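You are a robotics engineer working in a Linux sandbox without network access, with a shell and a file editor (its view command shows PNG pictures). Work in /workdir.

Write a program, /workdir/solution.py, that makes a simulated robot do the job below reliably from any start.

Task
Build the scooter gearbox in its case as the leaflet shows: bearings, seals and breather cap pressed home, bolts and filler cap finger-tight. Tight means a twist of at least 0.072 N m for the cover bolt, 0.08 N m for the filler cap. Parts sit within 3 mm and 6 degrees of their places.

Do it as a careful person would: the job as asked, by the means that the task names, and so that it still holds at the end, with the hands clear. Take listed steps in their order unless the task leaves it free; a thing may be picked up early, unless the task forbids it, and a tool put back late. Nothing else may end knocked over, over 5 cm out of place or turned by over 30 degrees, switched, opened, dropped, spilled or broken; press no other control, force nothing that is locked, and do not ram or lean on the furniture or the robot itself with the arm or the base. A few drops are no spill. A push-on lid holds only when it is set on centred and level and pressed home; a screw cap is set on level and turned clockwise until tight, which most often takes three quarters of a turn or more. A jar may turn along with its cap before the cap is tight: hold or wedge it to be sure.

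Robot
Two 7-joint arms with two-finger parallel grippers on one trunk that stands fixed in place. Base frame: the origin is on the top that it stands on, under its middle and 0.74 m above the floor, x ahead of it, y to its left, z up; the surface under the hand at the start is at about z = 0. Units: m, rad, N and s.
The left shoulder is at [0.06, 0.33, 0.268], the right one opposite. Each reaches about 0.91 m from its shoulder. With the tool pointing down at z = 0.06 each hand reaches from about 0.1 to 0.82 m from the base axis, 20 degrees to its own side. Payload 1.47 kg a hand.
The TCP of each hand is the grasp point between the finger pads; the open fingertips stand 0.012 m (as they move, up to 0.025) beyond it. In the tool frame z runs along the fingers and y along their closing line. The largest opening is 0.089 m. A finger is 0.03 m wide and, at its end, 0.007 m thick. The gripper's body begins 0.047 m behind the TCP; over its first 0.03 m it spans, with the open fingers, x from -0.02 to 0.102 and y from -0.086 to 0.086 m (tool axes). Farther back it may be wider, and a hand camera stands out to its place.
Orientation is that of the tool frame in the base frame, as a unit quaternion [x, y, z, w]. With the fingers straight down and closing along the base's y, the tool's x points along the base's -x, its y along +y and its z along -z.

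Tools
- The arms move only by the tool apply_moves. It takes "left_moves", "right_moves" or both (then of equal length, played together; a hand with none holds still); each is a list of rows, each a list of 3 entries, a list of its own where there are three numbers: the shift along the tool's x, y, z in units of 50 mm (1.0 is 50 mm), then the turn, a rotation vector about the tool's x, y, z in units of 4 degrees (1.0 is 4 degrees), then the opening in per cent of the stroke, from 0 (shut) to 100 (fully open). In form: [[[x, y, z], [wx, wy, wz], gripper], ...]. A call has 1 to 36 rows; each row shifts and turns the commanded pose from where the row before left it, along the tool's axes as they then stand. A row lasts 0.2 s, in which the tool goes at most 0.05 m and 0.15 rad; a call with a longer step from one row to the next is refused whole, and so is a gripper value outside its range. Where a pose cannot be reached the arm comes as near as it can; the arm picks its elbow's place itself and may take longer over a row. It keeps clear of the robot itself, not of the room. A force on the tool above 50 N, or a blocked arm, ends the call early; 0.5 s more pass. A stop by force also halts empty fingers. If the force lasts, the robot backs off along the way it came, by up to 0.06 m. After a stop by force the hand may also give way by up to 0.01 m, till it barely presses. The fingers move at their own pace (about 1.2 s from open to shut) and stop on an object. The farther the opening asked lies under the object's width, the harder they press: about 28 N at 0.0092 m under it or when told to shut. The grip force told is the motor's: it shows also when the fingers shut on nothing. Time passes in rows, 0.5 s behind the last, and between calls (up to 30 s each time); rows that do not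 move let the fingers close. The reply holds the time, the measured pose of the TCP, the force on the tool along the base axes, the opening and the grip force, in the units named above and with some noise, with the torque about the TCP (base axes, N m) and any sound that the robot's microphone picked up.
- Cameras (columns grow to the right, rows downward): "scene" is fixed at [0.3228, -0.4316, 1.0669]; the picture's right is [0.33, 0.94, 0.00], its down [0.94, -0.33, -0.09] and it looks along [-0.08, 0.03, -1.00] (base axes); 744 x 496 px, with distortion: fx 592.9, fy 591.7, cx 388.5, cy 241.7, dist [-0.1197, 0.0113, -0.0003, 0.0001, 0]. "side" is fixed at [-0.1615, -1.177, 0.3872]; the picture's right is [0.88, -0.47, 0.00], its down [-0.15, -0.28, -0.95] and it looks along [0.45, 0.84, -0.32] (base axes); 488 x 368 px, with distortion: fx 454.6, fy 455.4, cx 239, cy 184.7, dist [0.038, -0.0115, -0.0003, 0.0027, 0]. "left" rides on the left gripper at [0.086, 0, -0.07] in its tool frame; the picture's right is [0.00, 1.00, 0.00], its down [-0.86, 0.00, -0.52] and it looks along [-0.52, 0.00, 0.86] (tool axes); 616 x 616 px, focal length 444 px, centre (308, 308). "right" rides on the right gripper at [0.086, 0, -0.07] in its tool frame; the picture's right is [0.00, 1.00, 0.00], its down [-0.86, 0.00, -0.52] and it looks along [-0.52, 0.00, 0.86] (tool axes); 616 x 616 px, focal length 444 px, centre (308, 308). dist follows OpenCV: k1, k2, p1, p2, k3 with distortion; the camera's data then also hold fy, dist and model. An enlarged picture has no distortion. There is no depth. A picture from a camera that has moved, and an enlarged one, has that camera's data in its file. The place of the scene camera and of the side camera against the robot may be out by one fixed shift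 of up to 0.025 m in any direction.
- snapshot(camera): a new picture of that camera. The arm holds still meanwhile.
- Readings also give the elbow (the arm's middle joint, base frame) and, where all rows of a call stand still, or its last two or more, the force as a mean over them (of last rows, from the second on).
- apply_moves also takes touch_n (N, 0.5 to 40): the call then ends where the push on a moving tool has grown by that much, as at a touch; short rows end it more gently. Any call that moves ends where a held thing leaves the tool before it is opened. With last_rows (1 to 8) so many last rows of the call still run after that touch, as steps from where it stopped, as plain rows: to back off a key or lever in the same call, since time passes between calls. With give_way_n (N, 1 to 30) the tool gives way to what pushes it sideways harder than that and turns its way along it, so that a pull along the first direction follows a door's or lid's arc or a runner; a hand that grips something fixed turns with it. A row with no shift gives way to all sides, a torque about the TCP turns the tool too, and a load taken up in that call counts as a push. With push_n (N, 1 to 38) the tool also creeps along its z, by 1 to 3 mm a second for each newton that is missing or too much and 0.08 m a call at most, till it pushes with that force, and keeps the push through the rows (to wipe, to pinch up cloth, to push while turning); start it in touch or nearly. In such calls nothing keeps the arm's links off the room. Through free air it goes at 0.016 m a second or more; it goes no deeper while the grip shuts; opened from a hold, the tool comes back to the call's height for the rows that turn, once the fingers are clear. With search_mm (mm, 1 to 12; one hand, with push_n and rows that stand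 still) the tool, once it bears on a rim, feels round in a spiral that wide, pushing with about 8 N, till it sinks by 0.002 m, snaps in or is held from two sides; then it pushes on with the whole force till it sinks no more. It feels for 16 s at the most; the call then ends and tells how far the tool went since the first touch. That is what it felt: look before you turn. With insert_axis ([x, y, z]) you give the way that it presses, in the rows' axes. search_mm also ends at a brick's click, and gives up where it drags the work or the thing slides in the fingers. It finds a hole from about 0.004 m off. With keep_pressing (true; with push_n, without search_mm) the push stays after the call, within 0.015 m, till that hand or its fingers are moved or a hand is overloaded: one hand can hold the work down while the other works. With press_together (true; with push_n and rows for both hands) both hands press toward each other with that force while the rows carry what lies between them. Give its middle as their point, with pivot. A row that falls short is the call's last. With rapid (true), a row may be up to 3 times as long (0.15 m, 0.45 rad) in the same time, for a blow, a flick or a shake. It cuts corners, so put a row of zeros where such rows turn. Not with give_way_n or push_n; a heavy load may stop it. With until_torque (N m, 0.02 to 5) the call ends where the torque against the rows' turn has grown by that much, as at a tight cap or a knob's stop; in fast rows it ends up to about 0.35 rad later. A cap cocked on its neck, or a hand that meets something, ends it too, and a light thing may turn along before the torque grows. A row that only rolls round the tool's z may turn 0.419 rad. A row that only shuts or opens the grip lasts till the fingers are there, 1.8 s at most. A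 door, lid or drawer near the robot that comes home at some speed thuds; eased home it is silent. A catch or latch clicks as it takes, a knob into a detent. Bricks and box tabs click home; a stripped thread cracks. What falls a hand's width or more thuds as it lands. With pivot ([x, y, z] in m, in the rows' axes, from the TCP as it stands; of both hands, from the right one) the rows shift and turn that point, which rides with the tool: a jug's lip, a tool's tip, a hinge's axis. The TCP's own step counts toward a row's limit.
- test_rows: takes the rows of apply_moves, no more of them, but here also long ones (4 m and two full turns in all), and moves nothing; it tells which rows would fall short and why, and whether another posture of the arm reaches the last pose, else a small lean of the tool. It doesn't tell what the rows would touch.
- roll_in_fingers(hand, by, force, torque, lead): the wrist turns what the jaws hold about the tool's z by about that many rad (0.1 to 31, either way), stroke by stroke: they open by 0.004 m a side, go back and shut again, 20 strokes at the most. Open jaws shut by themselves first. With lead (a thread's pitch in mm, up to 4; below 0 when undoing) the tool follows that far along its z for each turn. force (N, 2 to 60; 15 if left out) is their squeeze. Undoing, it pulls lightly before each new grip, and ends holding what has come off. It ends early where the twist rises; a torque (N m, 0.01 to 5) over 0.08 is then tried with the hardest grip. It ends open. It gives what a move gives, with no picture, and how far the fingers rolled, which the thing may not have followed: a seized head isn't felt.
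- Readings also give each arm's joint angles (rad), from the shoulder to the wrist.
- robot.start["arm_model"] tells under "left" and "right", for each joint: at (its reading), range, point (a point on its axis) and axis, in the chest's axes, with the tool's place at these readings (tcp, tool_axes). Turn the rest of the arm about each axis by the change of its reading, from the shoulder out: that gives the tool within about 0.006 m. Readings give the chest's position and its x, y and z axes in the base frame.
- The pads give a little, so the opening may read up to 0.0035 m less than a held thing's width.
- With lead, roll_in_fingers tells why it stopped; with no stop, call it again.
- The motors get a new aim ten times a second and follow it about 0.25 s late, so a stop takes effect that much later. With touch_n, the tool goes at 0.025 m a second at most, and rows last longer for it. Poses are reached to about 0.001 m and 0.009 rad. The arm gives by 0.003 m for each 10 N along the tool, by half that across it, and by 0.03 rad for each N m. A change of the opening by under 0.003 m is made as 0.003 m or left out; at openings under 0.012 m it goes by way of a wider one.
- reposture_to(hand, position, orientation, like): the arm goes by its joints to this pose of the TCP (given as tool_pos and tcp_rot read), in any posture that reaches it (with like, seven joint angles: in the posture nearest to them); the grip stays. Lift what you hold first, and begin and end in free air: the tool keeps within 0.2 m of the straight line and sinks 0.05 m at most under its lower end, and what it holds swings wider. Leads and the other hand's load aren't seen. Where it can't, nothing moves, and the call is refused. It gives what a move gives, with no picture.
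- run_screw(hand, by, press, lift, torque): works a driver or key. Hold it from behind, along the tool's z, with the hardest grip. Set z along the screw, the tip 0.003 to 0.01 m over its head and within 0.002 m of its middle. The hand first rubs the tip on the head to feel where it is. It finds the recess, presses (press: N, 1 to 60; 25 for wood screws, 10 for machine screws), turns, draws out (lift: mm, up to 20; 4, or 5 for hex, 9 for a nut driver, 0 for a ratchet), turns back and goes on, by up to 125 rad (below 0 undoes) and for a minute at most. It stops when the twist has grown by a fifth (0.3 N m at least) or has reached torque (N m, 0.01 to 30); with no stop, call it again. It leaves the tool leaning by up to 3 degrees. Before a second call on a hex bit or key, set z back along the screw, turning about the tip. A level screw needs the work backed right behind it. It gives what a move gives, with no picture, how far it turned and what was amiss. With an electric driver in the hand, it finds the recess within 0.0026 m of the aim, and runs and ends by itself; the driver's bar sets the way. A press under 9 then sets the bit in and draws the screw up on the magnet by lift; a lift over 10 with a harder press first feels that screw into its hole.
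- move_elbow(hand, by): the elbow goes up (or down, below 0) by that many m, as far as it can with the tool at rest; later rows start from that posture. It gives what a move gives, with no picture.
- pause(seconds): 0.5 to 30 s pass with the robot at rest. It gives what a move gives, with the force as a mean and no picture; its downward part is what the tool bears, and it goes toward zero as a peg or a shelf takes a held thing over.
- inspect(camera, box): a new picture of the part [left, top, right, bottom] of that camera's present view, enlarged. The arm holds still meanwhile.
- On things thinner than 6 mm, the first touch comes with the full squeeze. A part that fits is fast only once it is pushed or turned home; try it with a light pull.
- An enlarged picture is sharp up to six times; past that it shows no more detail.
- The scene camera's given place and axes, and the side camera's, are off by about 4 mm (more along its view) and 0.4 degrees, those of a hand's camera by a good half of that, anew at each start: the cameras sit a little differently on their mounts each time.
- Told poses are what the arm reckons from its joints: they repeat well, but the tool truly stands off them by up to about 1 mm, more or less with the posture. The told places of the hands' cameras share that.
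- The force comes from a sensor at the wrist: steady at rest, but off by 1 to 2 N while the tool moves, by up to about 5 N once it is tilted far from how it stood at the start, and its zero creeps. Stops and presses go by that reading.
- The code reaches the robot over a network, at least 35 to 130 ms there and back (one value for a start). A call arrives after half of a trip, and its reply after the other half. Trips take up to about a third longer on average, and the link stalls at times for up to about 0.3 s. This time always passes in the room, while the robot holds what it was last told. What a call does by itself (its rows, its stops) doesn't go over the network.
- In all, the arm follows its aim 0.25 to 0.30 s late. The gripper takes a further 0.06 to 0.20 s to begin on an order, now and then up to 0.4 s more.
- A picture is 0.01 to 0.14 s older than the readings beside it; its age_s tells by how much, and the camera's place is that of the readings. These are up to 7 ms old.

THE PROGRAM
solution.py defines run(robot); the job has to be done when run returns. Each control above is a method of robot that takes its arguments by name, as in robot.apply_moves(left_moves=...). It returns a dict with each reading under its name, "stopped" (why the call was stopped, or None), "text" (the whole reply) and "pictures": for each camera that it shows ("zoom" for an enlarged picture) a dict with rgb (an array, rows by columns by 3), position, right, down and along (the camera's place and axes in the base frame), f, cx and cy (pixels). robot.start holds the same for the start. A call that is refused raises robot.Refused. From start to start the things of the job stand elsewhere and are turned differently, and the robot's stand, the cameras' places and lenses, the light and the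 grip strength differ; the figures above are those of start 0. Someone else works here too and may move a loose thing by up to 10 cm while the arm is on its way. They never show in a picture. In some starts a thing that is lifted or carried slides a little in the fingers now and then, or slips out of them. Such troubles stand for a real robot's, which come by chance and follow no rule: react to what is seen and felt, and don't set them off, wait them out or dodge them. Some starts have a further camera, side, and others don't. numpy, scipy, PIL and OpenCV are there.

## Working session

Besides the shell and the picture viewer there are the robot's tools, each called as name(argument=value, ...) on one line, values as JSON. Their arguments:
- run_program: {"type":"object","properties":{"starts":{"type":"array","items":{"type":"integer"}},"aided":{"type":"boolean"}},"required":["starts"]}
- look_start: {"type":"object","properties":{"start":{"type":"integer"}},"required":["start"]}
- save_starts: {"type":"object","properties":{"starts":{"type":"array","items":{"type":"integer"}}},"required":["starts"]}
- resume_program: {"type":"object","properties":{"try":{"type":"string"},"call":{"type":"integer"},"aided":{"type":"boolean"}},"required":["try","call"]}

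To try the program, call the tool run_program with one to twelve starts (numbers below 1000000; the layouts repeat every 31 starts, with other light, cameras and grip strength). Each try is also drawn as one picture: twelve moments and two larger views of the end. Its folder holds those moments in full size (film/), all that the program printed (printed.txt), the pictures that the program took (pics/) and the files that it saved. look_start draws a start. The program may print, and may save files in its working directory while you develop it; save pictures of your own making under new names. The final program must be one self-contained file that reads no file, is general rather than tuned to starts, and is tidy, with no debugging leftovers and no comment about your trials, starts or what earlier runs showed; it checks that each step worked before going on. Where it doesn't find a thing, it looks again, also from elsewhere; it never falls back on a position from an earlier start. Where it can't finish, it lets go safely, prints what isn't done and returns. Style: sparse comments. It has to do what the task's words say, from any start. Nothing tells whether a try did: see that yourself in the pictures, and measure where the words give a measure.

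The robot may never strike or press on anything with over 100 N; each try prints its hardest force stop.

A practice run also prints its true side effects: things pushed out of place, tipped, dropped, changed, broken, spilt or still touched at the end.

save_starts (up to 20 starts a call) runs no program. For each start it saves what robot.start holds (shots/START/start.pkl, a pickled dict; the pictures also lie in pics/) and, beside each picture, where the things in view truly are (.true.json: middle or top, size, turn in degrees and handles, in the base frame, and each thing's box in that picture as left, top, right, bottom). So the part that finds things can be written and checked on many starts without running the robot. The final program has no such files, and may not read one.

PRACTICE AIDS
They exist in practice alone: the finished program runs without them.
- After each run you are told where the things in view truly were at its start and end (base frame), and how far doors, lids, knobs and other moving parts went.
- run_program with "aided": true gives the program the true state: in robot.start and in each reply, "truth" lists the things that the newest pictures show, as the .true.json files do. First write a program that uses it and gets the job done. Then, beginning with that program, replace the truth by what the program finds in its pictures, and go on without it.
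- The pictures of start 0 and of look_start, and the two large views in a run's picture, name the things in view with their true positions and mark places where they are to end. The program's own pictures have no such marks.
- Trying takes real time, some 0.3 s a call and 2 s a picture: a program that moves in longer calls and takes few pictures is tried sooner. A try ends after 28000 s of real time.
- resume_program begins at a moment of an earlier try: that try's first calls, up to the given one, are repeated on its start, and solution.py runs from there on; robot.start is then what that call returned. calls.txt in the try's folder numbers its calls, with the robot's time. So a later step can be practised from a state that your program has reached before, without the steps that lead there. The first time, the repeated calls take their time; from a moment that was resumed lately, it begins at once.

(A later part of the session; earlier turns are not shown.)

```bash
cd /workdir && cat src/c_vision.py src/d_hand.py
```

```text
# Vision

LENS = np.array([86.0, 0.0, -70.0])
LENS_AXES = np.array([[0, -0.8546, -0.5193], [1, 0, 0], [0, -0.5193, 0.8546]])
FOCAL, PIXELS = 444.0, 616


def sample(image, uv):
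    uv = uv.astype(np.float32)
    return cv2.remap(image, uv[..., 0], uv[..., 1], cv2.INTER_LINEAR, borderMode=cv2.BORDER_REPLICATE)


def gradients(image, blur):
    """Slopes of each colour channel as parts of the local brightness."""
    smooth = cv2.GaussianBlur(image, (0, 0), blur)
    light = 8 * (cv2.GaussianBlur(image, (0, 0), 3).mean(2, keepdims=True) + 25)
    return cv2.Sobel(smooth, cv2.CV_32F, 1, 0) / light, cv2.Sobel(smooth, cv2.CV_32F, 0, 1) / light


class View:
    """A picture of the hand camera. The mount, shared by all views, corrects the camera's told place."""

    def __init__(self, picture, tool, mount):
        self.rgb = np.asarray(picture["rgb"], np.float32)
        axes = np.stack([picture[k] for k in ("right", "down", "along")], 1)
        self.told = pose(1000 * np.asarray(picture["position"]), turn_of(axes))
        self.f = picture["f"]
        self.centre = np.array([picture["cx"], picture["cy"]]) - 0.5
        self.tool = tool
        self.mount = mount
        self.smooth = cv2.GaussianBlur(self.rgb, (0, 0), 0.7)
        self.slopes = gradients(self.rgb, 1.0)

    @property
    def camera(self):
        return self.told @ self.mount

    def project(self, points):
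        local = carry(inverse(self.camera), points)
        return self.centre + self.f * local[..., :2] / np.maximum(local[..., 2:], 1.0)

    def shows(self, uv, margin=3):
        return (uv > margin).all(-1) & (uv < np.array(self.rgb.shape[1::-1]) - 1 - margin).all(-1)

    def grain(self, point):
        """Size of a pixel at a point."""
        return carry(inverse(self.camera), point)[2] / self.f

    def foot(self, height):
        """Where the middle of the picture meets a level plane."""
        camera = self.camera
        ray = camera[:3, :3] @ np.r_[(np.array(self.rgb.shape[1::-1]) / 2 - self.centre) / self.f, 1]
        return camera[:3, 3] + ray * (height - camera[2, 3]) / ray[2]

    def sighted(self, edges, place):
        """The edge points that can show in this picture: places, outward normals and pixels."""
        points = carry(place, edges[:, :3])
        outward = edges[:, 3:5] @ place[:3, :2].T
        uv = self.project(points)
        sight = self.camera[:3, 3] - points
        facing = (outward * sight).sum(1) / np.linalg.norm(sight, axis=1)
        seen = self.shows(uv) & ((edges[:, 5] == 0) | (facing * edges[:, 5] > 0.08))
        return points[seen], outward[seen], uv[seen]

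    def colours(self, probe, place):
        uv = self.sighted(probe, place)[2]
        return sample(self.smooth, uv[None])[0] + 2 if len(uv) else np.zeros((0, 3))

    def tinted(self, kind, place):
        """How well the colours at a place suit a kind of part, from 0 to 1."""
        around = self.colours(circle(kind.radius + 5, -kind.height / 2), place)
        light = np.median(around.mean(1)) if len(around) else self.smooth.mean()
        shares = []
        for tint, probe in kind.probes:
            colours = self.colours(probe, place)
            if len(colours) < 4:
                return 0.0
            a, b, spread_a, spread_b, darkest, brightest = TINTS[tint]
            off = (np.log(colours[:, :2] / colours[:, 1:]) - (a, b)) / (spread_a, spread_b)
            lit = colours.mean(1) / light
            shares.append(np.mean((lit > darkest) * (lit < brightest) / (1 + (off ** 2).sum(1) ** 3)))
        return float(np.prod(np.clip(np.array(shares) / 0.7, 0, 1)))

    def match(self, edges, place, reach):
        """For each edge point in sight: its place, its normal in the picture, how far off the nearest edge is."""
        points, outward, uv = self.sighted(edges, place)
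        if not len(points):
            return points, uv, np.zeros(0), np.zeros(0)
        along = self.project(points + 0.1 * np.cross(place[:3, 2], outward)) - uv
        normal = along[:, ::-1] * (1, -1) / np.linalg.norm(along, axis=1, keepdims=True)
        window = max(1.5, reach / self.grain(points.mean(0)))
        steps = np.arange(-np.ceil(window + 1), np.ceil(window + 1) + 0.1, 0.5)
        probes = uv[:, None] + steps[:, None] * normal[:, None]
        gx, gy = (sample(slope, probes) for slope in self.slopes)
        nx, ny = normal.T[:, :, None, None]
        across = np.linalg.norm(gx * nx + gy * ny, axis=2)
        askew = np.linalg.norm(gy * nx - gx * ny, axis=2)
        before, here, after = across[:, :-2], across[:, 1:-1], across[:, 2:]
        peak = (here > before) & (here >= after) & (here > 0.012) & (here > 2 * askew[:, 1:-1])
        merit = peak * np.sqrt(here) * np.exp(-(steps[1:-1] / window) ** 2)
        pick = np.arange(len(points)), merit.argmax(1)
        a, b, c = before[pick], here[pick], after[pick]
        offset = steps[1:-1][pick[1]] + 0.25 * (a - c) / np.minimum(a - 2 * b + c, -1e-9)
        found = merit[pick] > 0
        return points, normal, np.where(found, offset, 0), found * b / (b + 0.02)


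class Plan:
    """A view redrawn on the xy plane of a frame, with the directions of its edges."""

    def __init__(self, view, frame, half, step):
        self.frame, self.step = frame, step
        self.middle = int(half / step)
        axis = np.arange(-self.middle, self.middle + 1) * step
        x, y = np.meshgrid(axis, axis)
        self.points = carry(frame, np.stack([x, y, 0 * x], -1))
        uv = view.project(self.points)
        self.valid = view.shows(uv)
        coarse = step / view.grain(frame[:3, 3])
        source = cv2.GaussianBlur(view.rgb, (0, 0), coarse / 2) if coarse > 1.3 else view.rgb
        self.rgb = sample(source, uv)
        gx, gy = gradients(self.rgb, 0.7)
        doubled = ((gx + 1j * gy) ** 2).sum(2) * self.valid
        self.directions = (doubled / (abs(doubled) + 0.025 ** 2)).astype(np.complex64)

    def response(self, edges):
        """How well the edges fit, from 0 to 1, with their origin at each cell."""
        cells = edges[:, :2] / self.step
        half = int(abs(cells).max()) + 2
        kernel = np.zeros((2 * half + 1, 2 * half + 1), np.complex64)
        column, row = (np.round(cells).astype(int) + half).T
        np.add.at(kernel, (row, column), (edges[:, 3] + 1j * edges[:, 4]) ** 2 / len(edges))
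        return sum(cv2.filter2D(part(self.directions).copy(), -1, part(kernel).copy(), borderType=cv2.BORDER_CONSTANT)
                   for part in (np.real, np.imag))

    def agreement(self, edges):
        """How well edges given in the plan's frame fit, from 0 to 1."""
        column, row = np.clip(np.round(edges[:, :2] / self.step).astype(int) + self.middle, 0, 2 * self.middle).T
        fits = (self.directions[row, column] * (edges[:, 3] - 1j * edges[:, 4]) ** 2).real
        return float(fits.sum() / max(self.valid[row, column].sum(), 0.6 * len(edges)))

    def peaks(self, score, least, apart, count):
        tops = (score > least) & (score == ndimage.maximum_filter(score, 2 * int(apart / self.step) + 1))
        cells = np.argwhere(tops)[np.argsort(-score[tops])[:count]]
        return [(float(score[tuple(cell)]), tuple(cell)) for cell in cells]

    def frame_at(self, cell):
        return self.frame @ level((cell[1] - self.middle) * self.step, (cell[0] - self.middle) * self.step, 0)


def best_turn(view, edges, place, period):
    """Turns a pose about its axis to where the edges fit best; gives how well they do, and the pose."""
    count = int(period * np.linalg.norm(edges[:, :2], axis=1).max()) + 3
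    places = [place @ level(0, 0, 0, period * i / count) for i in range(count)]
    return max(((float(np.mean([0, *view.match(edges, turned, 0.7)[3]])), turned) for turned in places),
               key=lambda entry: entry[0])


def search_round(view, kind, centre, half):
    """Likely poses of a round part whose top lies on the xy plane of the frame centre."""
    step = max(0.7 * view.grain(centre[:3, 3]), half / 350, 0.2)
    heights = np.unique(kind.rims[:, 2])
    plans = [Plan(view, centre @ level(0, 0, z), half + kind.radius, step) for z in heights]
    scores = np.mean([plan.response(kind.rims[kind.rims[:, 2] == z]) for plan, z in zip(plans, heights)], 0)
    guesses = [(score, plans[-1].frame_at(cell)) for score, cell in plans[-1].peaks(scores, 0.3, 4, 80)]
    if kind.period:
        return [best_turn(view, kind.edges, place, kind.period) for _, place in guesses if view.tinted(kind, place) > 0.4]
    return guesses


def search_flange(view, kind, centre, half):
    """Likely poses of the case, gasket or cover, from pairs of holes."""
    plan = Plan(view, centre, half + kind.radius, 0.7)
    lugs = np.max([plan.response(circle(radius, 0)) for radius in (4.2, 6.1)], 0) + plan.response(circle(LUG, 0))
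    found = [(cell[1] - plan.middle + 1j * (cell[0] - plan.middle)) * plan.step for _, cell in plan.peaks(lugs, 0.7, 8, 20)]
    holes = [complex(*hole) for hole in BOLT_HOLES + DOWEL_HOLES]
    guesses = []
    for (p, q), (a, b) in product(combinations(found, 2), permutations(holes, 2)):
        if abs(abs(q - p) / abs(b - a) - 1) < 0.04:
            yaw = np.angle((q - p) / (b - a))
            origin = (p + q - (a + b) * np.exp(1j * yaw)) / 2
            guesses.append(centre @ level(origin.real, origin.imag, 0, yaw))
    guesses.sort(key=lambda guess: -plan.agreement(moved(kind.rims, inverse(centre) @ guess)))
    fitted = [fit([view], kind.edges, guess, (3, 3, 4, 0.01, 0.01, 0.03), (3, 1.5)) for guess in guesses[:2]]
    return [(share, place) for place, share in fitted]


def search(view, kind, centre=None, half=190):
    """The poses at which a part shows in a view, with scores from 0 to 1, the best first."""
    centre = level(*view.foot(kind.top)) if centre is None else centre
    guesses = (search_flange if kind.period > np.pi else search_round)(view, kind, centre, half)
    scored = [(score * view.tinted(kind, place), place) for score, place in guesses]
    return sorted((entry for entry in scored if entry[0] > 0.3), key=lambda entry: -entry[0])


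def fit(views, edges, start, spread, reaches=(1.0, 0.5, 0.25), mount_spread=None):
    """Moves a thing's edges onto those in the views; gives its pose and the share of edges that were found.

    spread tells how far the pose may be from start: along, then about, the thing's own axes.
    With mount_spread the camera's mount is fitted as well; its turns are about the tool's axes.
    """
    spreads = np.r_[spread, mount_spread if mount_spread is not None else []]
    mount = views[0].mount
    first_mount = mount.copy()
    change = np.zeros(len(spreads))
    place = start
    for reach in np.repeat(reaches, 3):
        rows, targets, hits = [np.diag(1 / spreads)], [-change / spreads], []
        for view in views:
            points, normal, offset, weight = view.match(edges, place, reach)
            camera = view.camera
            local = carry(inverse(camera), points)
            grain = local[:, 2] / view.f
            pull = np.c_[normal, -(normal * local[:, :2]).sum(1) / local[:, 2]]
            world = pull @ camera[:3, :3].T
            slope = np.c_[world @ start[:3, :3], np.cross(points - place[:3, 3], world) @ start[:3, :3]]
            if mount_spread is not None:
                slope = np.c_[slope, -pull, -np.cross(local, pull) @ LENS_AXES.T]
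            miss = offset * grain
            noise = np.maximum(0.06, 0.5 * grain)
            trust = np.sqrt(weight / (1 + (miss / np.maximum(0.5 * reach, 0.6 * grain)) ** 2) ** 2) / noise
            rows.append(slope * trust[:, None])
            targets.append(miss * trust)
            hits.append((weight > 0) & (abs(miss) < np.maximum(0.15, 0.9 * grain)))
        change += np.linalg.lstsq(np.vstack(rows), np.concatenate(targets), rcond=None)[0]
        place = start @ pose(change[:3], change[3:6])
        if mount_spread is not None:
            mount[:] = first_mount @ pose(change[6:9], change[9:] @ LENS_AXES)
    hits = np.concatenate(hits)
    return place, float(hits.sum() / max(len(hits), 20))


# The arm

STROKE = 88.8
SHOULDER = np.array([60.0, -330.0, 268.0])
GIVE = np.array([0.14, 0.14, 0.3])  # mm for each N


def tip_reach(opening):
    """How far the fingertips stand beyond the TCP."""
    return float(np.interp(opening, (0, 13, 27, 40, 53, 71, 89), (24.2, 24.8, 24.8, 24.0, 22.5, 18.2, 12.1)))


def bearing_of(point):
    return np.arctan2(point[1] - SHOULDER[1], point[0] - SHOULDER[0])


def swing_for(point):
    """How far the forearm has to swing aside so that the elbow need not fold to its end."""
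    out = distance(point, SHOULDER)
    up = max(point[2] + 247 - SHOULDER[2], 0)
    return float(np.arccos(np.clip((out ** 2 + up ** 2 + 76 ** 2 - 160 ** 2) / (2 * 76 * out), -1, 1)))


def wrist_angle(point, yaw, swing=0.0):
    return wrap(bearing_of(point) + swing + np.pi - yaw)


def posture(tool, swing):
    """Joint angles with the elbow up and the forearm's upright plane turned by swing from the tool's bearing."""
    flange = tool[:3, 3] - 247 * tool[:3, 2]
    heading = bearing_of(flange) + swing
    wrist = flange - SHOULDER - 76 * np.array([np.cos(heading), np.sin(heading), 0])
    upper, fore, upper_bend, fore_bend = 297.7, 351.2, 0.1773, 0.2225
    span = np.clip(np.linalg.norm(wrist), 60, upper + fore - 1)
    lean = np.arctan2(np.hypot(*wrist[:2]), wrist[2]) - upper_bend
    lean -= np.arccos((upper ** 2 + span ** 2 - fore ** 2) / (2 * upper * span))
    elbow = np.pi - np.arccos((upper ** 2 + fore ** 2 - span ** 2) / (2 * upper * fore)) + upper_bend + fore_bend
    arms = Rotation.from_rotvec(np.outer(np.linspace(-1.5, 1.5, 301), wrist / span))
    arms = arms * Rotation.from_euler("ZY", (np.arctan2(wrist[1], wrist[0]), lean))
    forearms = arms * Rotation.from_rotvec((0, elbow, 0))
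    best = np.argmin(abs(forearms.apply((0, 0, 1)) @ (-np.sin(heading), np.cos(heading), 0)))
    rest = forearms[best].inv() * Rotation.from_matrix(tool[:3, :3] * (-1, -1, 1))

    def joints(turn):
        m = turn.as_matrix()
        options = [(np.arctan2(s * m[1, 2], s * m[0, 2]), s * np.arccos(m[2, 2]), np.arctan2(s * m[2, 1], -s * m[2, 0]))
                   for s in (1, -1)]
        return options

    shoulder = min(joints(arms[best]), key=lambda angles: abs(angles[2]))
    return [float(angle) for angle in (*shoulder, elbow, *joints(rest)[0])]


class Hand:
    def __init__(self, robot, side):
        self.robot, self.side = robot, side
        self.reply = robot.start
        self.asked = STROKE
        self.mount = np.eye(4)
        self.aim = self.pose
        self.snapped = False

    def reading(self, name):
        return np.asarray(self.reply[f"{self.side}_{name}"], float)

    @property
    def pose(self):
        return pose(1000 * self.reading("tool_pos"), Rotation.from_quat(self.reading("tcp_rot")).as_rotvec())

    @property
    def xyz(self):
        return 1000 * self.reading("tool_pos")

    @property
    def opening(self):
        return 1000 * float(self.reading("opening"))

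    @property
    def tips(self):
        """Height of the fingertips."""
        return self.xyz[2] - tip_reach(self.opening)

    @property
    def force(self):
        return self.reading("force")

    def use(self, control, **arguments):
        """Calls a control; gives the reason if it was stopped."""
        self.reply = getattr(self.robot, control)(**arguments)
        self.snapped |= any(line.startswith("heard") and "snap" in line for line in self.reply["text"].splitlines())
        return self.reply["stopped"]

    def follow(self, path, **options):
        """Takes the commanded pose through a list of poses, one for each row."""
        grip = float(np.clip(100 * self.asked / STROKE, 0, 100))
        for first in range(0, len(path), 36):
            poses = [self.aim] + list(path[first:first + 36])
            steps = [inverse(a) @ b for a, b in zip(poses, poses[1:])]
            rows = [[list(np.round(step[:3, 3] / 50, 6)), list(np.round(turn_of(step) / (4 * DEG), 6)), grip]
                    for step in steps]
            stopped = self.use("apply_moves", **{f"{self.side}_moves": rows}, **options)
            self.aim = poses[-1]
            if stopped or "push_n" in options:
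                self.aim = min(poses, key=lambda p: np.linalg.norm(p[:3, 3] - self.xyz)
                               + 50 * np.linalg.norm(turn_of(inverse(p) @ self.pose))).copy()
                self.aim[2, 3] = self.xyz[2] - GIVE[2] * self.force[2] * ("push_n" in options)
            error = inverse(self.aim) @ self.pose
            note("err", self.xyz - self.aim[:3, 3], self.aim[:3, :3] @ turn_of(error) / DEG)
            if np.linalg.norm(self.force) < 3 and np.linalg.norm([*error[:3, 3], *(100 * turn_of(error))]) > 2.5:
                self.aim = self.pose
            if stopped:
                return stopped
        return None

    def stay(self, rows, **options):
        return self.follow([self.aim] * rows, **options)

    def line(self, target, step=40.0, rest=0, **options):
        shift, turn = target[:3, 3] - self.aim[:3, 3], turn_of(inverse(self.aim) @ target)
        count = int(max(np.linalg.norm(shift) / step, np.linalg.norm(turn) / 0.14)) + 1
        path = [pose(shift * i / count) @ self.aim @ pose(turn=turn * i / count) for i in range(1, count + 1)]
        return self.follow(path + [target] * rest, **options)

    def shift(self, x=0.0, y=0.0, z=0.0, **options):
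        return self.line(pose((x, y, z)) @ self.aim, **options)

    def rise_to(self, height, **options):
        if self.aim[2, 3] < height - 1:
            return self.shift(z=height - self.aim[2, 3], **options)
        return None

    def grip(self, opening):
        self.asked = opening
        self.stay(2)

    def bear_down(self, force):
        """Builds up a straight push, cancelling the side force that the arm's give brings."""
        for _ in range(8):
            wanting = force - self.force[2]
            if wanting < 1.5 or self.shift(*GIVE * (*self.force[:2], -min(wanting + 1, 13)), step=1.5):
                break

    def travel(self, target, swing=0.0):
        """Goes through free air, by the joints where the robot finds a way and else in a line."""
        try:
            stopped = self.use("reposture_to", hand=self.side, position=list(target[:3, 3] / 1000),
                               orientation=list(Rotation.from_matrix(target[:3, :3]).as_quat()),
                               like=posture(target, swing))
            self.aim = self.pose if stopped else target
        except self.robot.Refused:
            self.line(target)

    def view(self, box=None):
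        if box is None:
            picture = self.robot.snapshot(camera=self.side)["pictures"][self.side]
        else:
            picture = self.robot.inspect(camera=self.side, box=[int(v) for v in box])["pictures"]["zoom"]
        return View(picture, self.pose, self.mount)

    def view_of(self, points, margin):
        """An enlarged picture that takes in the points and a margin round them."""
        local = (carry(inverse(self.pose), np.atleast_2d(points)) - LENS) @ LENS_AXES
        depth = np.maximum(local[:, 2:], 20)
        uv = PIXELS / 2 + FOCAL * local[:, :2] / depth
        low, high = (uv - FOCAL * margin / depth).min(0), (uv + FOCAL * margin / depth).max(0)
        size = int(np.clip((high - low).max(), PIXELS / 6 + 1, PIXELS))
        left, top = np.clip((low + high - size) / 2, 0, PIXELS - size).astype(int)
        return self.view((left, top, left + size, top + size))
```

```bash
cd /workdir && cat src/e_bench.py src/f_job.py
```

```text
# The table

KIT = {CASE: 1, COVER: 1, GASKET: 1, FINAL_GEAR: 1, COUNTERSHAFT: 1, LARGE_BEARING: 1, MEDIUM_BEARING: 1,
       SMALL_BEARING: 1, OUTPUT_SEAL: 1, INPUT_SEAL: 1, FILLER: 1, WASHER: 1, BOLT: 4, DOWEL: 2, BREATHER: 1,
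       OUTPUT_SHAFT: 1, INPUT_SHAFT: 1}
OUTLOOKS = ((120, -670, 0), (390, -670, 0), (390, -410, 20), (320, -420, 90), (390, -150, 110), (170, -150, 180))
TRAVEL_HEIGHT = 240.0


def outline(kind, place, top):
    """Discs (x, y, radius, top) that cover a thing."""
    discs = [(0, 0, kind.radius)]
    if kind.period > np.pi:
        discs = [(*centre, LUG) for centre in BOLT_HOLES + DOWEL_HOLES]
        discs += [(*centre, radius + WALL) for centre, radius in CAVITY]
    return np.array([(*carry(place, (x, y, 0))[:2], radius, top) for x, y, radius in discs])


def room(tool, opening, discs):
    """The narrowest gap between the gripper and the discs that reach up to it."""
    x, y = np.abs(carry(inverse(tool), np.c_[discs[:, :2], 0 * discs[:, 0]])[:, None, :2] - [(0, 0), (60, 0)]).T
    tips = tool[2, 3] - tip_reach(opening)
    half = opening / 2
    gaps = [np.hypot(np.maximum(x[part] - depth, 0), np.maximum(y[part] - width, 0)) - discs[:, 2]
            + 2 * np.maximum(tips + height - discs[:, 3], 0)
            for part, depth, width, height in ((0, 15, half + 7, 0), (0, 11, half + 14, 8), (0, 20, half + 24, 38),
                                               (0, 20, half + 42, 48), (1, 42, 50, 68), (0, 45, 60, 95))]
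    return float(np.min(gaps))


class Bench:
    """Keeps track of where the case and the loose parts are."""

    def __init__(self, hand):
        self.hand = hand
        self.case = None
        self.built_up = CASE.top
        self.wanted = dict(KIT)
        self.loose = []

    def go_over(self, tool):
        """Goes to a pose from above."""
        hand = self.hand
        if distance(hand.xyz, tool[:3, 3]) > 40 or abs(wrap(yaw_of(hand.pose) - yaw_of(tool))) > 0.2:
            hand.rise_to(TRAVEL_HEIGHT)
            hand.travel(pose((0, 0, max(TRAVEL_HEIGHT - tool[2, 3], 0))) @ tool)
        else:
            hand.rise_to(tool[2, 3])
        hand.line(tool, rest=1)

    def overlook(self, x, y, yaw):
        tool = upright(0, 0, 0, yaw, -15 * DEG)
        lens = np.array([x - 35 * np.cos(yaw), y - 35 * np.sin(yaw), 350])
        self.go_over(pose(lens - carry(tool, LENS)) @ tool)
        return [self.hand.view((left, 0, left + 390, 390)) for left in (0, 226)]

    def behind_case(self, view, place):
        eye, point = view.camera[:3, 3], place[:3, 3]
        sight = [eye + (point - eye) * (eye[2] - z) / (eye[2] - point[2]) for z in (point[2], max(point[2], 70))]
        return beyond_cavity(carry(inverse(self.case), sight)).min() < WALL

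    def note(self, views, kinds):
        """Adds the parts that show in the views and are not yet accounted for."""
        for kind in kinds:
            found = [(score, view, place) for view in views for score, place in search(view, kind)]
            for score, view, place in sorted(found, key=lambda entry: -entry[0]):
                if len(self.places(kind)) >= self.wanted[kind] or score < 0.45:
                    break
                if place[1, 3] > 10 or kind is not CASE and self.case is not None and self.behind_case(view, place):
                    continue
                discs = np.vstack([outline(*thing, 0) for thing in self.loose] + [(0, 1e3, 0, 0)])
                if (np.linalg.norm(discs[:, :2] - place[:2, 3], axis=1) > discs[:, 2] + min(kind.radius, 20) - 3).all():
                    if kind is WASHER:
                        place = best_turn(view, RAILS, place, np.pi)[1]
                    self.loose.append((kind, level(*place[:3, 3], yaw_of(place))))
                    if kind is CASE:
                        self.case = place

    def places(self, kind):
        return [place for other, place in self.loose if other is kind]

    def forget(self, place):
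        self.loose = [thing for thing in self.loose if thing[1] is not place]

    def survey(self, shift=0.0):
        views = [view for x, y, yaw in OUTLOOKS for view in self.overlook(x + shift, y + shift, yaw * DEG)]
        self.loose = [thing for thing in self.loose if thing[0] is CASE]
        self.note(views, [kind for kind in KIT if len(self.places(kind)) < self.wanted[kind]])

    def calibrate(self):
        """Finds the camera's true place on the hand by turning the wrist over the case."""
        hand, (x, y, _) = self.hand, self.case[:3, 3]
        yaws = bearing_of((x, y)) + np.array([45, 135, 225, 315]) * DEG
        self.go_over(upright(x, y, 235, yaws[0]))
        views = []
        for height, yaw in zip([235] * 4 + [130] * 4, [*yaws, *yaws[::-1]]):
            hand.line(upright(x, y, height, yaw), rest=1)
            views.append(hand.view())
        places = [place for view in views[:4] for _, place in search(view, CASE, level(x, y, CASE.top), 30)[:1]]
        if len(places) < 4:
            raise Trouble("the case does not show from all sides")
        case = level(*np.mean(places, 0)[:2, 3], CASE.top, yaw_of(places[0]))
        offsets = [(case - place)[:3, 3] @ view.camera[:3, :3] for view, place in zip(views, places)]
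        hand.mount[:] = hand.mount @ pose(np.mean(offsets, 0))
        for count, reaches in ((4, (3, 2, 1, 0.5)), (8, (1.5, 1, 0.6))):
            case, share = fit(views[:count], CASE.edges, case, (5, 5, 0.01, 0.005, 0.005, 0.03), reaches,
                              (3, 3, 5, 0.01, 0.01, 1e-6))
        note("calibrated", share, hand.mount[:3, 3], turn_of(hand.mount) / DEG)
        if share < 0.6:
            raise Trouble("the views of the case disagree")
        self.case = case

    def where(self, kind):
        """The last known pose of a loose part; looks round again if there is none."""
        for shift in (0, 50, -50):
            if self.places(kind):
                break
            self.survey(shift)
        if not self.places(kind):
            raise GiveUp(f"the {kind.name} is nowhere to be seen")
        return self.places(kind)[0]

    def obstacles(self, apart_from):
        """Discs for all that stands round a place; the leaflet is taken to stand close behind the parts."""
        discs = [outline(kind, place, kind.top) for kind, place in self.loose if place is not apart_from]
        discs += [[(*carry(self.case, (*centre, 0))[:2], 9, self.built_up) for centre in (INPUT, OUTPUT)]]
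        back = max(apart_from[0, 3] + 40, self.case[0, 3] + 235)
        discs += [[(back + 1000 + 0.3 * z, apart_from[1, 3], 1000, z + 20) for z in range(0, 200, 20)]]
        return np.vstack(discs + [(*SHOULDER[:2], 70, 300)])


# Handling

@dataclass(frozen=True)
class Grasp:
    """The fingertips go depth below the part's top and close on width, at a spot and in one of the turns."""
    depth: float
    width: float
    turns: tuple = tuple(range(0, 360, 10))
    spot: tuple = (0.0, 0.0)
    play: float = 12.0


GRASPS = {
    LARGE_BEARING: Grasp(6.5, 39.6), MEDIUM_BEARING: Grasp(6, 34.6), SMALL_BEARING: Grasp(5.5, 31.6),
    OUTPUT_SHAFT: Grasp(28, 16.6), INPUT_SHAFT: Grasp(28, 14.7), COUNTERSHAFT: Grasp(10.5, 14.7),
    FINAL_GEAR: Grasp(8.5, 30), WASHER: Grasp(4.5, 26, (90, 270)), DOWEL: Grasp(8, 12),
    GASKET: Grasp(4, 6, (-2,), (-3.0, -49.5)), COVER: Grasp(-1.5, 42.2, (90, 270), OUTPUT),
    BOLT: Grasp(7.5, 13, tuple(range(30, 360, 60)), play=10),
    OUTPUT_SEAL: Grasp(5.5, 31.5), INPUT_SEAL: Grasp(5.5, 25.5), BREATHER: Grasp(9, 14.5), FILLER: Grasp(10, 24.5),
}
PROBES = [(0.0, 0.0)] + [(radius * np.cos(angle), radius * np.sin(angle)) for radius in (1.0, 2.0)
                         for angle in np.array([0, 180, 120, 300, 240, 60]) * DEG + radius * 30 * DEG]


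class Fitter:
    def __init__(self, robot):
        self.hand = Hand(robot, "right")
        self.bench = Bench(self.hand)
        self.kind = None
        self.held = None

    def grasp_pose(self, kind, place, yaw, above=0.0):
        grasp = GRASPS[kind]
        x, y, z = carry(place, (*grasp.spot, -grasp.depth))
        return upright(x, y, z + tip_reach(grasp.width) + above, yaw)

    def best_yaw(self, kind, place, yaws, above=0.0):
        grasp, discs = GRASPS[kind], self.bench.obstacles(place)

        def merit(yaw):
            tool = self.grasp_pose(kind, place, yaw, above)
            gap = room(tool, grasp.width + grasp.play, discs)
            wrist = abs(wrist_angle(tool[:2, 3], yaw))
            return min(gap, 15) - 100 * max(wrist - 2.8, 0) - 0.5 * abs(wrap(yaw - yaw_of(self.hand.pose)))

        return max(yaws, key=merit)

    def look_closely(self, kind, place, earlier=()):
        """The part's pose as seen from just above it, or None; and the view."""
        view = self.hand.view_of(carry(place, ((0, 0, 0), (0, 0, -kind.height))), kind.radius + 14)
        for _, guess in search(view, kind, place, 14)[:1]:
            spread = (2, 2, 1 if earlier else 0.1, 0.004, 0.004, 0.1 if kind.period else 1e-3)
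            found, share = fit([view, *earlier], kind.edges, guess, spread)
            note("look", kind.name, found[:3, 3] - place[:3, 3], found[2, 3] - kind.top, share)
            if share > 0.4:
                return found, view
        return None, view

    def pick(self, kind):
        hand, bench, grasp = self.hand, self.bench, GRASPS[kind]
        known = bench.where(kind)
        above = grasp.depth + (45 if kind.radius < 50 else 110)
        yaw = self.best_yaw(kind, known, yaw_of(known) + np.array(grasp.turns) * DEG)
        wrist = wrist_angle(known[:2, 3], yaw)
        aside = self.best_yaw(kind, known, [yaw + turn for turn in (90 * DEG, -90 * DEG) if abs(wrist - turn) < 2.9], above)
        hand.asked = grasp.width + grasp.play
        bench.go_over(self.grasp_pose(kind, known, aside, above))
        place, view = self.look_closely(kind, known)
        if place is not None:
            hand.line(self.grasp_pose(kind, place, yaw, above), rest=1)
            place, _ = self.look_closely(kind, place, [view])
        if place is None:
            bench.forget(known)
            bench.note(bench.overlook(*known[:2, 3], yaw), [kind])
            raise Trouble(f"the {kind.name} is no longer where it was")
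        if len(grasp.turns) < 10 and kind.period:
            yaw += wrap(yaw_of(place) - yaw_of(known), kind.period)
        tool = self.grasp_pose(kind, place, yaw)
        hand.line(pose((0, 0, abs(grasp.depth) + 12)) @ tool, step=15, touch_n=5)
        if hand.line(tool, step=3, rest=1, touch_n=5):
            raise Trouble(f"the fingers met something beside the {kind.name}")
        dev_reference(self, kind, place)
        hand.grip(0)
        note("grip", hand.opening, hand.xyz - tool[:3, 3])
        if abs(hand.opening - grasp.width) > 2.5:
            raise Trouble(f"the fingers missed the {kind.name}")
        self.kind = kind
        self.held = inverse(hand.pose) @ place
        bench.forget(known)
        hand.shift(z=25, step=5)

    def check_hold(self):
        """Measures how the part sits in the fingers; its depth is only changed if it has clearly slid."""
        hand, kind = self.hand, self.kind
        expected = hand.pose @ self.held
        view = hand.view_of(carry(expected, kind.edges[:, :3]), 5)
        turn = 0.05 if kind.period else 1e-3
        place, share = fit([view], kind.edges, expected, (1, 1, 1, 0.02, 0.02, turn))
        free = inverse(hand.pose) @ place
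        if abs(place[2, 3] - expected[2, 3]) < 1 and kind.radius < 50:
            place, share = fit([view], kind.edges, expected, (1, 1, 0.01, 0.02, 0.02, turn))
        new = inverse(hand.pose) @ place
        note("hold", self.held[:3, 3], free[:3, 3], new[:3, 3], new[:2, 2] / DEG, share)
        self.held = new

    def locate(self, kind, place):
        """Measures the work anew from where the hand now is."""
        found, share = fit([self.hand.view()], kind.edges, place, (1, 1, 0.5, 0.002, 0.002, 0.003), (1.5, 0.7, 0.35))
        note("locate", found[:3, 3] - place[:3, 3], (yaw_of(found) - yaw_of(place)) / DEG, share)
        return found

    def holding_at(self, home, yaw, x=0.0, y=0.0, above=0.0):
        """The tool pose that holds the part level over its home; a round part may be turned to suit a bearing."""
        if self.kind.period < np.pi:
            home = level(*home[:3, 3], yaw - yaw_of(inverse(self.held)))
        return pose((x, y, above)) @ home @ inverse(self.held)

    @property
    def top(self):
        return (self.hand.pose @ self.held)[:3, 3]

    def feed(self, height, limit=6.0):
        """Lowers the part in small steps, giving way sideways, until its top is at a height or it bears."""
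        hand, free = self.hand, self.hand.force
        for _ in range(int(self.top[2] - height) + 8):
            push = hand.force - free
            if self.top[2] < height + 0.4 or push[2] > limit:
                break
            hand.shift(*0.2 * push[:2] * (np.hypot(*push[:2]) > 1), -1.3)
        note("fed", self.top[2] - height, hand.force - free)

    def line_up(self, tool):
        """Goes to a pose just short of a seat and makes sure that the part's foot is centred there."""
        hand, foot = self.hand, carry(self.held, (0, 0, -self.kind.height))
        for _ in range(4):
            hand.line(tool, step=3, touch_n=6)
            note("lined", carry(hand.pose, foot) - carry(tool, foot))
            if distance(carry(hand.pose, foot), carry(tool, foot)) < 0.45:
                break
            hand.shift(z=3)

    def enter(self, home, yaw, mouth, stop, limit=6.0):
        """Takes the part into a seat whose mouth it meets at a height over its home, and on down to stop."""
        for x, y in PROBES:
            self.line_up(self.holding_at(home, yaw, x, y, mouth + 2))
            self.feed(home[2, 3] + stop, limit)
            if self.top[2] < home[2, 3] + max(mouth - 3.5, stop + 1.2):
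                return
            self.hand.rise_to(self.holding_at(home, yaw, above=mouth + 4)[2, 3], step=2)
            self.check_hold()
        raise Trouble(f"the {self.kind.name} does not go into its seat")

    def bring(self, spot, height, yaw, mouth, work=CASE):
        """Brings the held part to just short of its seat and measures both; gives the part's pose when home."""
        hand, bench = self.hand, self.bench
        offset = level(*spot, height - CASE.top)
        home = bench.case @ offset
        bench.go_over(self.holding_at(home, yaw, above=bench.built_up + self.kind.height + 12 - height))
        self.check_hold()
        home = self.locate(work, bench.case) @ offset
        hand.line(self.holding_at(home, yaw, above=mouth + 8), step=15, rest=1, touch_n=6)
        return self.locate(work, bench.case) @ offset

    def let_go(self, play=4.0):
        hand = self.hand
        hand.grip(hand.opening + play)
        hand.shift(z=abs(GRASPS[self.kind].depth) + 10, step=5)
        self.bench.wanted[self.kind] -= 1
        self.kind = None

    def press(self, top, yaw, opening):
        """Presses a part home with the fingertips."""
        hand = self.hand
        tool = upright(*top + (0, 0, tip_reach(opening)), yaw)
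        hand.grip(opening)
        hand.line(pose((0, 0, -3)) @ tool, step=1.5, touch_n=4)
        note("touch", hand.tips - top[2])
        for force in (15, 28, 38, 46):
            if not hand.snapped:
                hand.bear_down(force)
                note("press", hand.tips - top[2], hand.force, hand.snapped)
        hand.line(pose((0, 0, 8)) @ tool, step=5)
```

```bash
cd /workdir && cat src/z_dev.py dev/m1.py dev/build.py dev/show.sh dev/off.py; cat /tmp/a.py /tmp/b.py
```

```text
import sys, time, json, pickle, base64, zlib
np.set_printoptions(precision=2, suppress=True, linewidth=200)
LOG = open('log.txt', 'w')
def fmt(a):
    if isinstance(a, (float, np.floating)): return f'{a:.2f}'
    return str(a)
ERR = open('err.txt', 'w')
def note(*a):
    if a and isinstance(a[0], str) and a[0] == 'err': ERR.write(f'{SPY[0].n} ' + ' '.join(f'{x:.2f}' for x in np.r_[a[1], a[2]]) + '\n'); ERR.flush(); return
    LOG.write('   ' + ' '.join(fmt(x) for x in a) + '\n'); LOG.flush()
class Spy:
    def __init__(self, robot, n):
        self._r, self.n = robot, n
        self.start, self.Refused = robot.start, robot.Refused
    def __getattr__(self, name):
        def call(**k):
            try: r = getattr(self._r, name)(**k)
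            except self.Refused as e:
                self.n += 1; LOG.write(f'{self.n} {name} REFUSED {e}\n'); raise
            self.n += 1
            s = f'{self.n} {name[:6]}'
            for key, v in k.items():
                if key.endswith('_moves'):
                    s += f' {key[0]}{len(v)} d={np.round(50*np.sum([x[0] for x in v],0),1)} w={np.round(4*np.sum([x[1] for x in v],0),1)} g={v[-1][2]*.888:.1f}'
                elif key not in ('position', 'orientation', 'like', 'hand', 'camera'): s += f' {key}={v}'
            if 'right_tool_pos' in r and name not in ('inspect', 'snapshot'):
                R = Rotation.from_quat(r['right_tcp_rot']).as_matrix()
                s += f" -> t={r['t']:.0f} p={np.round(1000*np.array(r['right_tool_pos']),1)} yaw={yaw_of(R)/DEG:.1f} tilt={np.round(R[:2,2]/DEG,1)} F={np.round(r['right_force'],1)} T={np.round(r['right_torque'],2)} o={1000*r['right_opening']:.1f}/{r['right_grip_force']:.0f}"
            if r.get('stopped'): s += " STOP " + r['stopped'].replace('the force on the tool changed by as much as was asked', 'touch').split('; the commanded pose now')[0]
            extra = [l for l in r['text'].split('\n') if l.strip() and not l.startswith(('t:', 'left_', 'right_', 'chest', 'truth', 'stopped')) and 'joints allow' not in l]
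            if name not in ('inspect', 'snapshot') and extra: s += ' || ' + ' '.join(extra)[:400]
            LOG.write(s + '\n'); LOG.flush()
            return r
        return call
KINDS = {k.name: k for k in KIT}
def freeze(f):
    b = f.bench
    d = dict(aim=f.hand.aim, mount=f.hand.mount, asked=f.hand.asked, held=f.held, kind=f.kind and f.kind.name,
             loose=[(k.name, p) for k, p in b.loose], wanted={k.name: n for k, n in b.wanted.items()},
             bench={k: v for k, v in vars(b).items() if k not in ('hand', 'loose', 'wanted')},
             own={k: v for k, v in vars(f).items() if k not in ('hand', 'bench', 'kind', 'held', 'other')})
    return base64.b64encode(zlib.compress(pickle.dumps(d, 2))).decode()
def thaw(f, text):
    d = pickle.loads(zlib.decompress(base64.b64decode(text))); b = f.bench
    f.hand.aim = d['aim']; f.hand.mount[:] = d['mount']; f.hand.asked = d['asked']; f.held = d['held']; f.kind = KINDS.get(d['kind'])
    b.loose = [(KINDS[k], p) for k, p in d['loose']]; b.wanted = {KINDS[k]: n for k, n in d['wanted'].items()}
    vars(b).update(d['bench']); vars(f).update(d['own'])
def mark(f, name):
    f.hand.stay(1)
    with open('state.jsonl', 'a') as o: o.write(json.dumps(dict(name=name, call=f.hand.robot.n, state=freeze(f))) + '\n')
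    LOG.write(f'===== {name} at call {f.hand.robot.n}\n'); LOG.flush()
def begin(robot):
    f = Fitter(Spy(robot, RESUME['call'] if RESUME else 0))
    if RESUME: thaw(f, RESUME['state'])
    SPY.append(f.hand.robot)
    return f
def save(view, name, items=(), scale=1):
    im = np.ascontiguousarray(np.clip(view.rgb[..., ::-1], 0, 255).astype(np.uint8))
    im = cv2.resize(im, None, fx=scale, fy=scale, interpolation=cv2.INTER_CUBIC)
    for edges, place in items:
        for u in view.sighted(edges, place)[2]:
            cv2.circle(im, tuple(np.round(((u + .5) * scale - .5) * 16).astype(int)), 12, (0, 255, 0), -1, cv2.LINE_AA, 4)
    cv2.imwrite(name + '.jpg', im)
_fit = fit
SPY = []
def fit(views, edges, start, *a, **k):
    r = _fit(views, edges, start, *a, **k)
    if len(views) <= 2 and not (len(a) > 1 and a[1] == (3, 1.5)) and SPY:
        save(views[0], f'fit_{SPY[0].n:04d}', [(edges, r[0])])
        with open('fits.jsonl', 'a') as o: o.write(json.dumps(dict(n=SPY[0].n, kind=[k.name for k in KIT if k.edges is edges], by=sys._getframe(1).f_code.co_name, start=start.tolist(), found=r[0].tolist(), share=r[1], told=views[0].told.tolist(), tool=views[0].tool.tolist(), mount=views[0].mount.tolist(), others=[v.told.tolist() for v in views[1:]])) + '\n')
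    return r

def dev_reference(f, kind, place):
    v = f.hand.view_of(carry(place, kind.edges[:, :3]), 5)
    r, share = fit([v], kind.edges, place, (1, 1, 1, 0.02, 0.02, 0.05 if kind.period else 1e-3))
    note('ref', r[:3, 3] - place[:3, 3], r[:2, 2] / DEG, share)

def tr(f, *names):
    for t in f.hand.robot.snapshot(camera='right').get('truth', []):
        if any(n in t['name'] for n in names): note('T', t['name'], t['centre'], t['yaw'], t['tilt'], t['foot_top_z'])
def run(robot):
    f = begin(robot); hand, bench = f.hand, f.bench
    left = Hand(hand.robot, 'left')
    left.rise_to(390); left.line(upright(320,170,400,-20*DEG))
    bench.survey()
    bench.calibrate()
    mark(f, 'start')
    for kind, spot, turn in ((SMALL_BEARING, INPUT, 0), (MEDIUM_BEARING, COUNTER, 180), (LARGE_BEARING, OUTPUT, 180)):
        f.pick(kind)
        yaw = yaw_of(bench.case) + turn * DEG
        home = f.bring(spot, 15.7 + kind.height, yaw, 8)
        hand.snapped = False
        f.enter(home, yaw, 8, 8.8 - kind.height + GRASPS[kind].depth)
        f.let_go(3)
        f.press(home[:3, 3], yaw, 0)
        mark(f, kind.name)
    for kind, spot, turn, z in ((OUTPUT_SHAFT, OUTPUT, 180, 112), (INPUT_SHAFT, INPUT, 0, 100), (COUNTERSHAFT, COUNTER, 180, 71)):
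        f.pick(kind)
        yaw = yaw_of(bench.case) + turn * DEG
        home = f.bring(spot, z, yaw, 8 if z > 80 else 14)
        f.enter(home, yaw, 8, 0.5)
        f.let_go(6)
        bench.built_up = 112
        tr(f, 'shaft')
        mark(f, kind.name)
    f.pick(FINAL_GEAR)
    home = f.bring(OUTPUT, 66, yaw, 68)
    mark(f, 'final gear above')
    f.enter(home, yaw, 68, 62)
    f.enter(home, yaw, 19, -2)
    f.let_go(6)
    tr(f, 'shaft', 'gear')
    mark(f, 'final gear')
    f.pick(WASHER)
    home = f.bring(COUNTER, 61, yaw, 12)
    f.enter(home, yaw, 12, 3)
    f.let_go(6)
    tr(f, 'shaft', 'gear', 'washer')
    mark(f, 'washer')
    f.pick(DOWEL)
    yaw = yaw_of(bench.case) + 285 * DEG
    home = f.bring(DOWEL_HOLES[0], 73, yaw, 9)
    mark(f, 'dowel above')
    f.enter(home, yaw, 8.7, 0, 15)
    tr(f, 'dowel')
    f.let_go(6)
    tr(f, 'dowel')
"""build.py main.py [try mark]"""
import sys,json,glob
src=''.join(open(f).read() for f in sorted(glob.glob('/workdir/src/[a-y]_*.py')))
res=None
if len(sys.argv)>2:
    d=glob.glob(f'/workdir/runs/{sys.argv[2]}*')[0]
    res=[r for r in map(json.loads,open(d+'/state.jsonl')) if r['name']==sys.argv[3]][-1]
    print(d.split('/')[-1],'call',res['call'])
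open('/workdir/solution.py','w').write(src+f'RESUME = {res!r}\n'+open('/workdir/src/z_dev.py').read()+open(sys.argv[1]).read())
import py_compile; py_compile.compile('/workdir/solution.py',cfile='/tmp/x.pyc',doraise=True)
#!/bin/bash
# show.sh run [from-call] [to-call]: condensed log
f=$(ls -d /workdir/runs/$1*|head -1)/log.txt
awk -v a=${2:-0} -v b=${3:-99999} '/^[0-9]+ /{n=$1} n>=a && n<=b' $f | grep -v -E '^[0-9]+ (inspec|snapsh|repost ->.*o=[0-9./]*$)' | sed -E 's/ w=\[-?0\. +-?0\. +-?0\. *\]//; s/ w=\[ *-?0\. +-?0\. +-?0\. *\]//; s/apply_ //; s/ +/ /g; s/stopped in row/row/; s/ \(right hand\)//' | cut -c1-${W:-220}
import json,glob,os,sys
SRC=['a_head','b_parts','c_vision','d_hand']
for n in SRC: exec(compile(open(f'/workdir/src/{n}.py').read(),n,'exec'))
def load(png,mount=None):
    d=json.load(open(png[:-4]+'.json')); d['rgb']=cv2.imread(png)[...,::-1]
    d.setdefault('cx',308); d.setdefault('cy',308); d.setdefault('f',444)
    v=View(d,None,np.eye(4) if mount is None else mount); v.name=png
    L=np.eye(4); L[:3,:3]=LENS_AXES; L[:3,3]=LENS
    L[:3,:3]=Rotation.from_matrix(LENS_AXES).as_matrix()
    v.tool=v.told@inverse(L)
    return v
def truth(s):
    out=[]
    for f in glob.glob(f'/workdir/shots/{s%31}/pics/*.true.json'):
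        for t in json.load(open(f))['things']:
            if not any(o['name']==t['name'] and np.allclose(o['centre'],t['centre'],atol=.002) for o in out): out.append(t)
    return out
def draw(v,items,out=None,scale=1):
    im=np.ascontiguousarray(np.clip(v.rgb[...,::-1],0,255).astype(np.uint8))
    im=cv2.resize(im,None,fx=scale,fy=scale,interpolation=cv2.INTER_CUBIC)
    for edges,place,col in items:
        for u in v.project(carry(place,edges[:,:3])):
            if abs(u).max()<5000: cv2.circle(im,tuple(np.round(((u+.5)*scale-.5)*16).astype(int)),12,col,-1,cv2.LINE_AA,4)
    if out: cv2.imwrite(out,im)
    return im
import pickle,base64,zlib
def state(run,name=None):
    d=glob.glob(f'/workdir/runs/{run}*')[0]
    r=[r for r in map(json.loads,open(d+'/state.jsonl')) if name in (None,r['name'])][-1]
    return pickle.loads(zlib.decompress(base64.b64decode(r['state'])))
def pics(run,kind='zoom'): return sorted(glob.glob(glob.glob(f'/workdir/runs/{run}*')[0]+f'/pics/*{kind}.png'))
def plan_img(v,frame,half,step,rs=()):
    p=Plan(v,frame,half,step); im=np.ascontiguousarray(np.clip(p.rgb[...,::-1]*p.valid[...,None],0,255).astype(np.uint8))
    for r in rs: cv2.circle(im,(p.middle*16,p.middle*16),int(r/step*16),(0,255,0),1,cv2.LINE_AA,4)
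    return im
def refine(obs,make,p0,steps,reach=(1.0,.5,.3)):
    """obs: [(view, pose, spread)], make(params)->edges; alternate pose fits and a joint solve."""
    from scipy.optimize import least_squares
    p=np.array(p0,float); poses=[o[1] for o in obs]
    for rc in np.repeat(reach,2):
        data=[]
        E=make(p)
        for (v,_,sp),pl in zip(obs,poses):
            idx=np.array([len(v.sighted(E[i:i+1],pl)[0])>0 for i in range(len(E))])
            pts,n,off,w=v.match(E,pl,rc); tgt=(v.project(pts)*n).sum(1)+off
            data.append((idx,n,tgt,w,v.grain(pl[:3,3])))
        def res(x):
            E=make(x[:len(p)]); out=[(x[:len(p)]-p0)/steps*0.3]
            for k,((v,st,sp),pl,(idx,n,tgt,w,g)) in enumerate(zip(obs,poses,data)):
                d=x[len(p)+6*k:len(p)+6*k+6]; P=pl@pose(d[:3],d[3:])
                r=((v.project(carry(P,E[idx,:3]))*n).sum(1)-tgt)*g/0.05*np.sqrt(w); r=r/np.sqrt(np.sqrt(1+(r/2)**2))
                c=inverse(st)@P; out+= [r,np.r_[c[:3,3],turn_of(c)]/sp]
            return np.concatenate(out)
        s=least_squares(res,np.r_[p,np.zeros(6*len(obs))],x_scale=np.r_[steps,np.tile([.1,.1,.1,.002,.002,.002],len(obs))],max_nfev=15)
        p=s.x[:len(p)]; poses=[pl@pose(s.x[len(p)+6*k:][:3],s.x[len(p)+6*k:][3:6]) for k,pl in enumerate(poses)]
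    return p,poses
np.set_printoptions(precision=2,suppress=True,linewidth=200)
exec(open('/workdir/dev/off.py').read())
M=pickle.load(open('/workdir/shots/0/start.pkl','rb'))['arm_model']['right']
def fk(q):
    T=np.eye(4)
    for a,p,x,qq in zip(M['at'],M['point'],M['axis'],q):
        p=np.array(p)*1000; x=np.array(x)/np.linalg.norm(x)
        T=T@pose(p)@pose(turn=x*(qq-a))@pose(-p)
    E=np.eye(4); E[:3,:3]=np.array(M['tool_axes']).T; E[:3,3]=np.array(M['tcp'])*1000
    return pose((0,0,267.8))@T@E
for P,yaw,sw in (((65,-482,240),0,0),((65,-482,240),0,1.3),((65,-482,30),1,-1.3),((240,-372,50),-1.57,1),((480,-700,50),2,0),((300,-430,240),2,0),((330,-430,240),2,.3)):
    t=upright(*P,yaw); q=posture(t,sw); e=inverse(t)@fk(q); print(np.array(q),e[:3,3],turn_of(e), wrist_angle(P,yaw,sw), swing_for(P))
exec(open('/tmp/a.py').read().split('for P,yaw')[0])
from scipy.optimize import least_squares
lo,hi=np.array(M['range']).T
def elbow(q):
    T=np.eye(4)
    for a,p,x,qq in list(zip(M['at'],M['point'],M['axis'],q))[:3]:
        p=np.array(p)*1000; x=np.array(x)/np.linalg.norm(x); T=T@pose(p)@pose(turn=x*(qq-a))@pose(-p)
    return carry(pose((0,0,267.8))@T,np.array(M['point'][3])*1000)
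rng=np.random.default_rng(0)
for P in ((240,-422,48),(240,-372,48),(23,-497,38),(65,-482,29)):
    t=upright(*P,bearing_of(P)+np.pi)
    print(P,round(distance(P,SHOULDER)))
    for q4 in (3.15,3.05,2.9,2.75,2.6):
        out=set()
        for k in range(25):
            def res(x):
                q=np.insert(x,3,q4); e=inverse(t)@fk(np.r_[q,0]); return np.r_[e[:3,3],100*e[:2,2],100*(e[2,2]-1)]
            l=np.delete(lo[:6],3);h=np.delete(hi[:6],3)
            s=least_squares(res,rng.uniform(l,h),bounds=(l,h),max_nfev=60)
            if s.cost<.05:
                q=np.insert(s.x,3,q4)
                if elbow(np.r_[q,0])[2]>150 and q[4]>0: out.add(str(q.round(1))+str(elbow(np.r_[q,0]).round(-1)))
        for o in out: print('  ',o)
```

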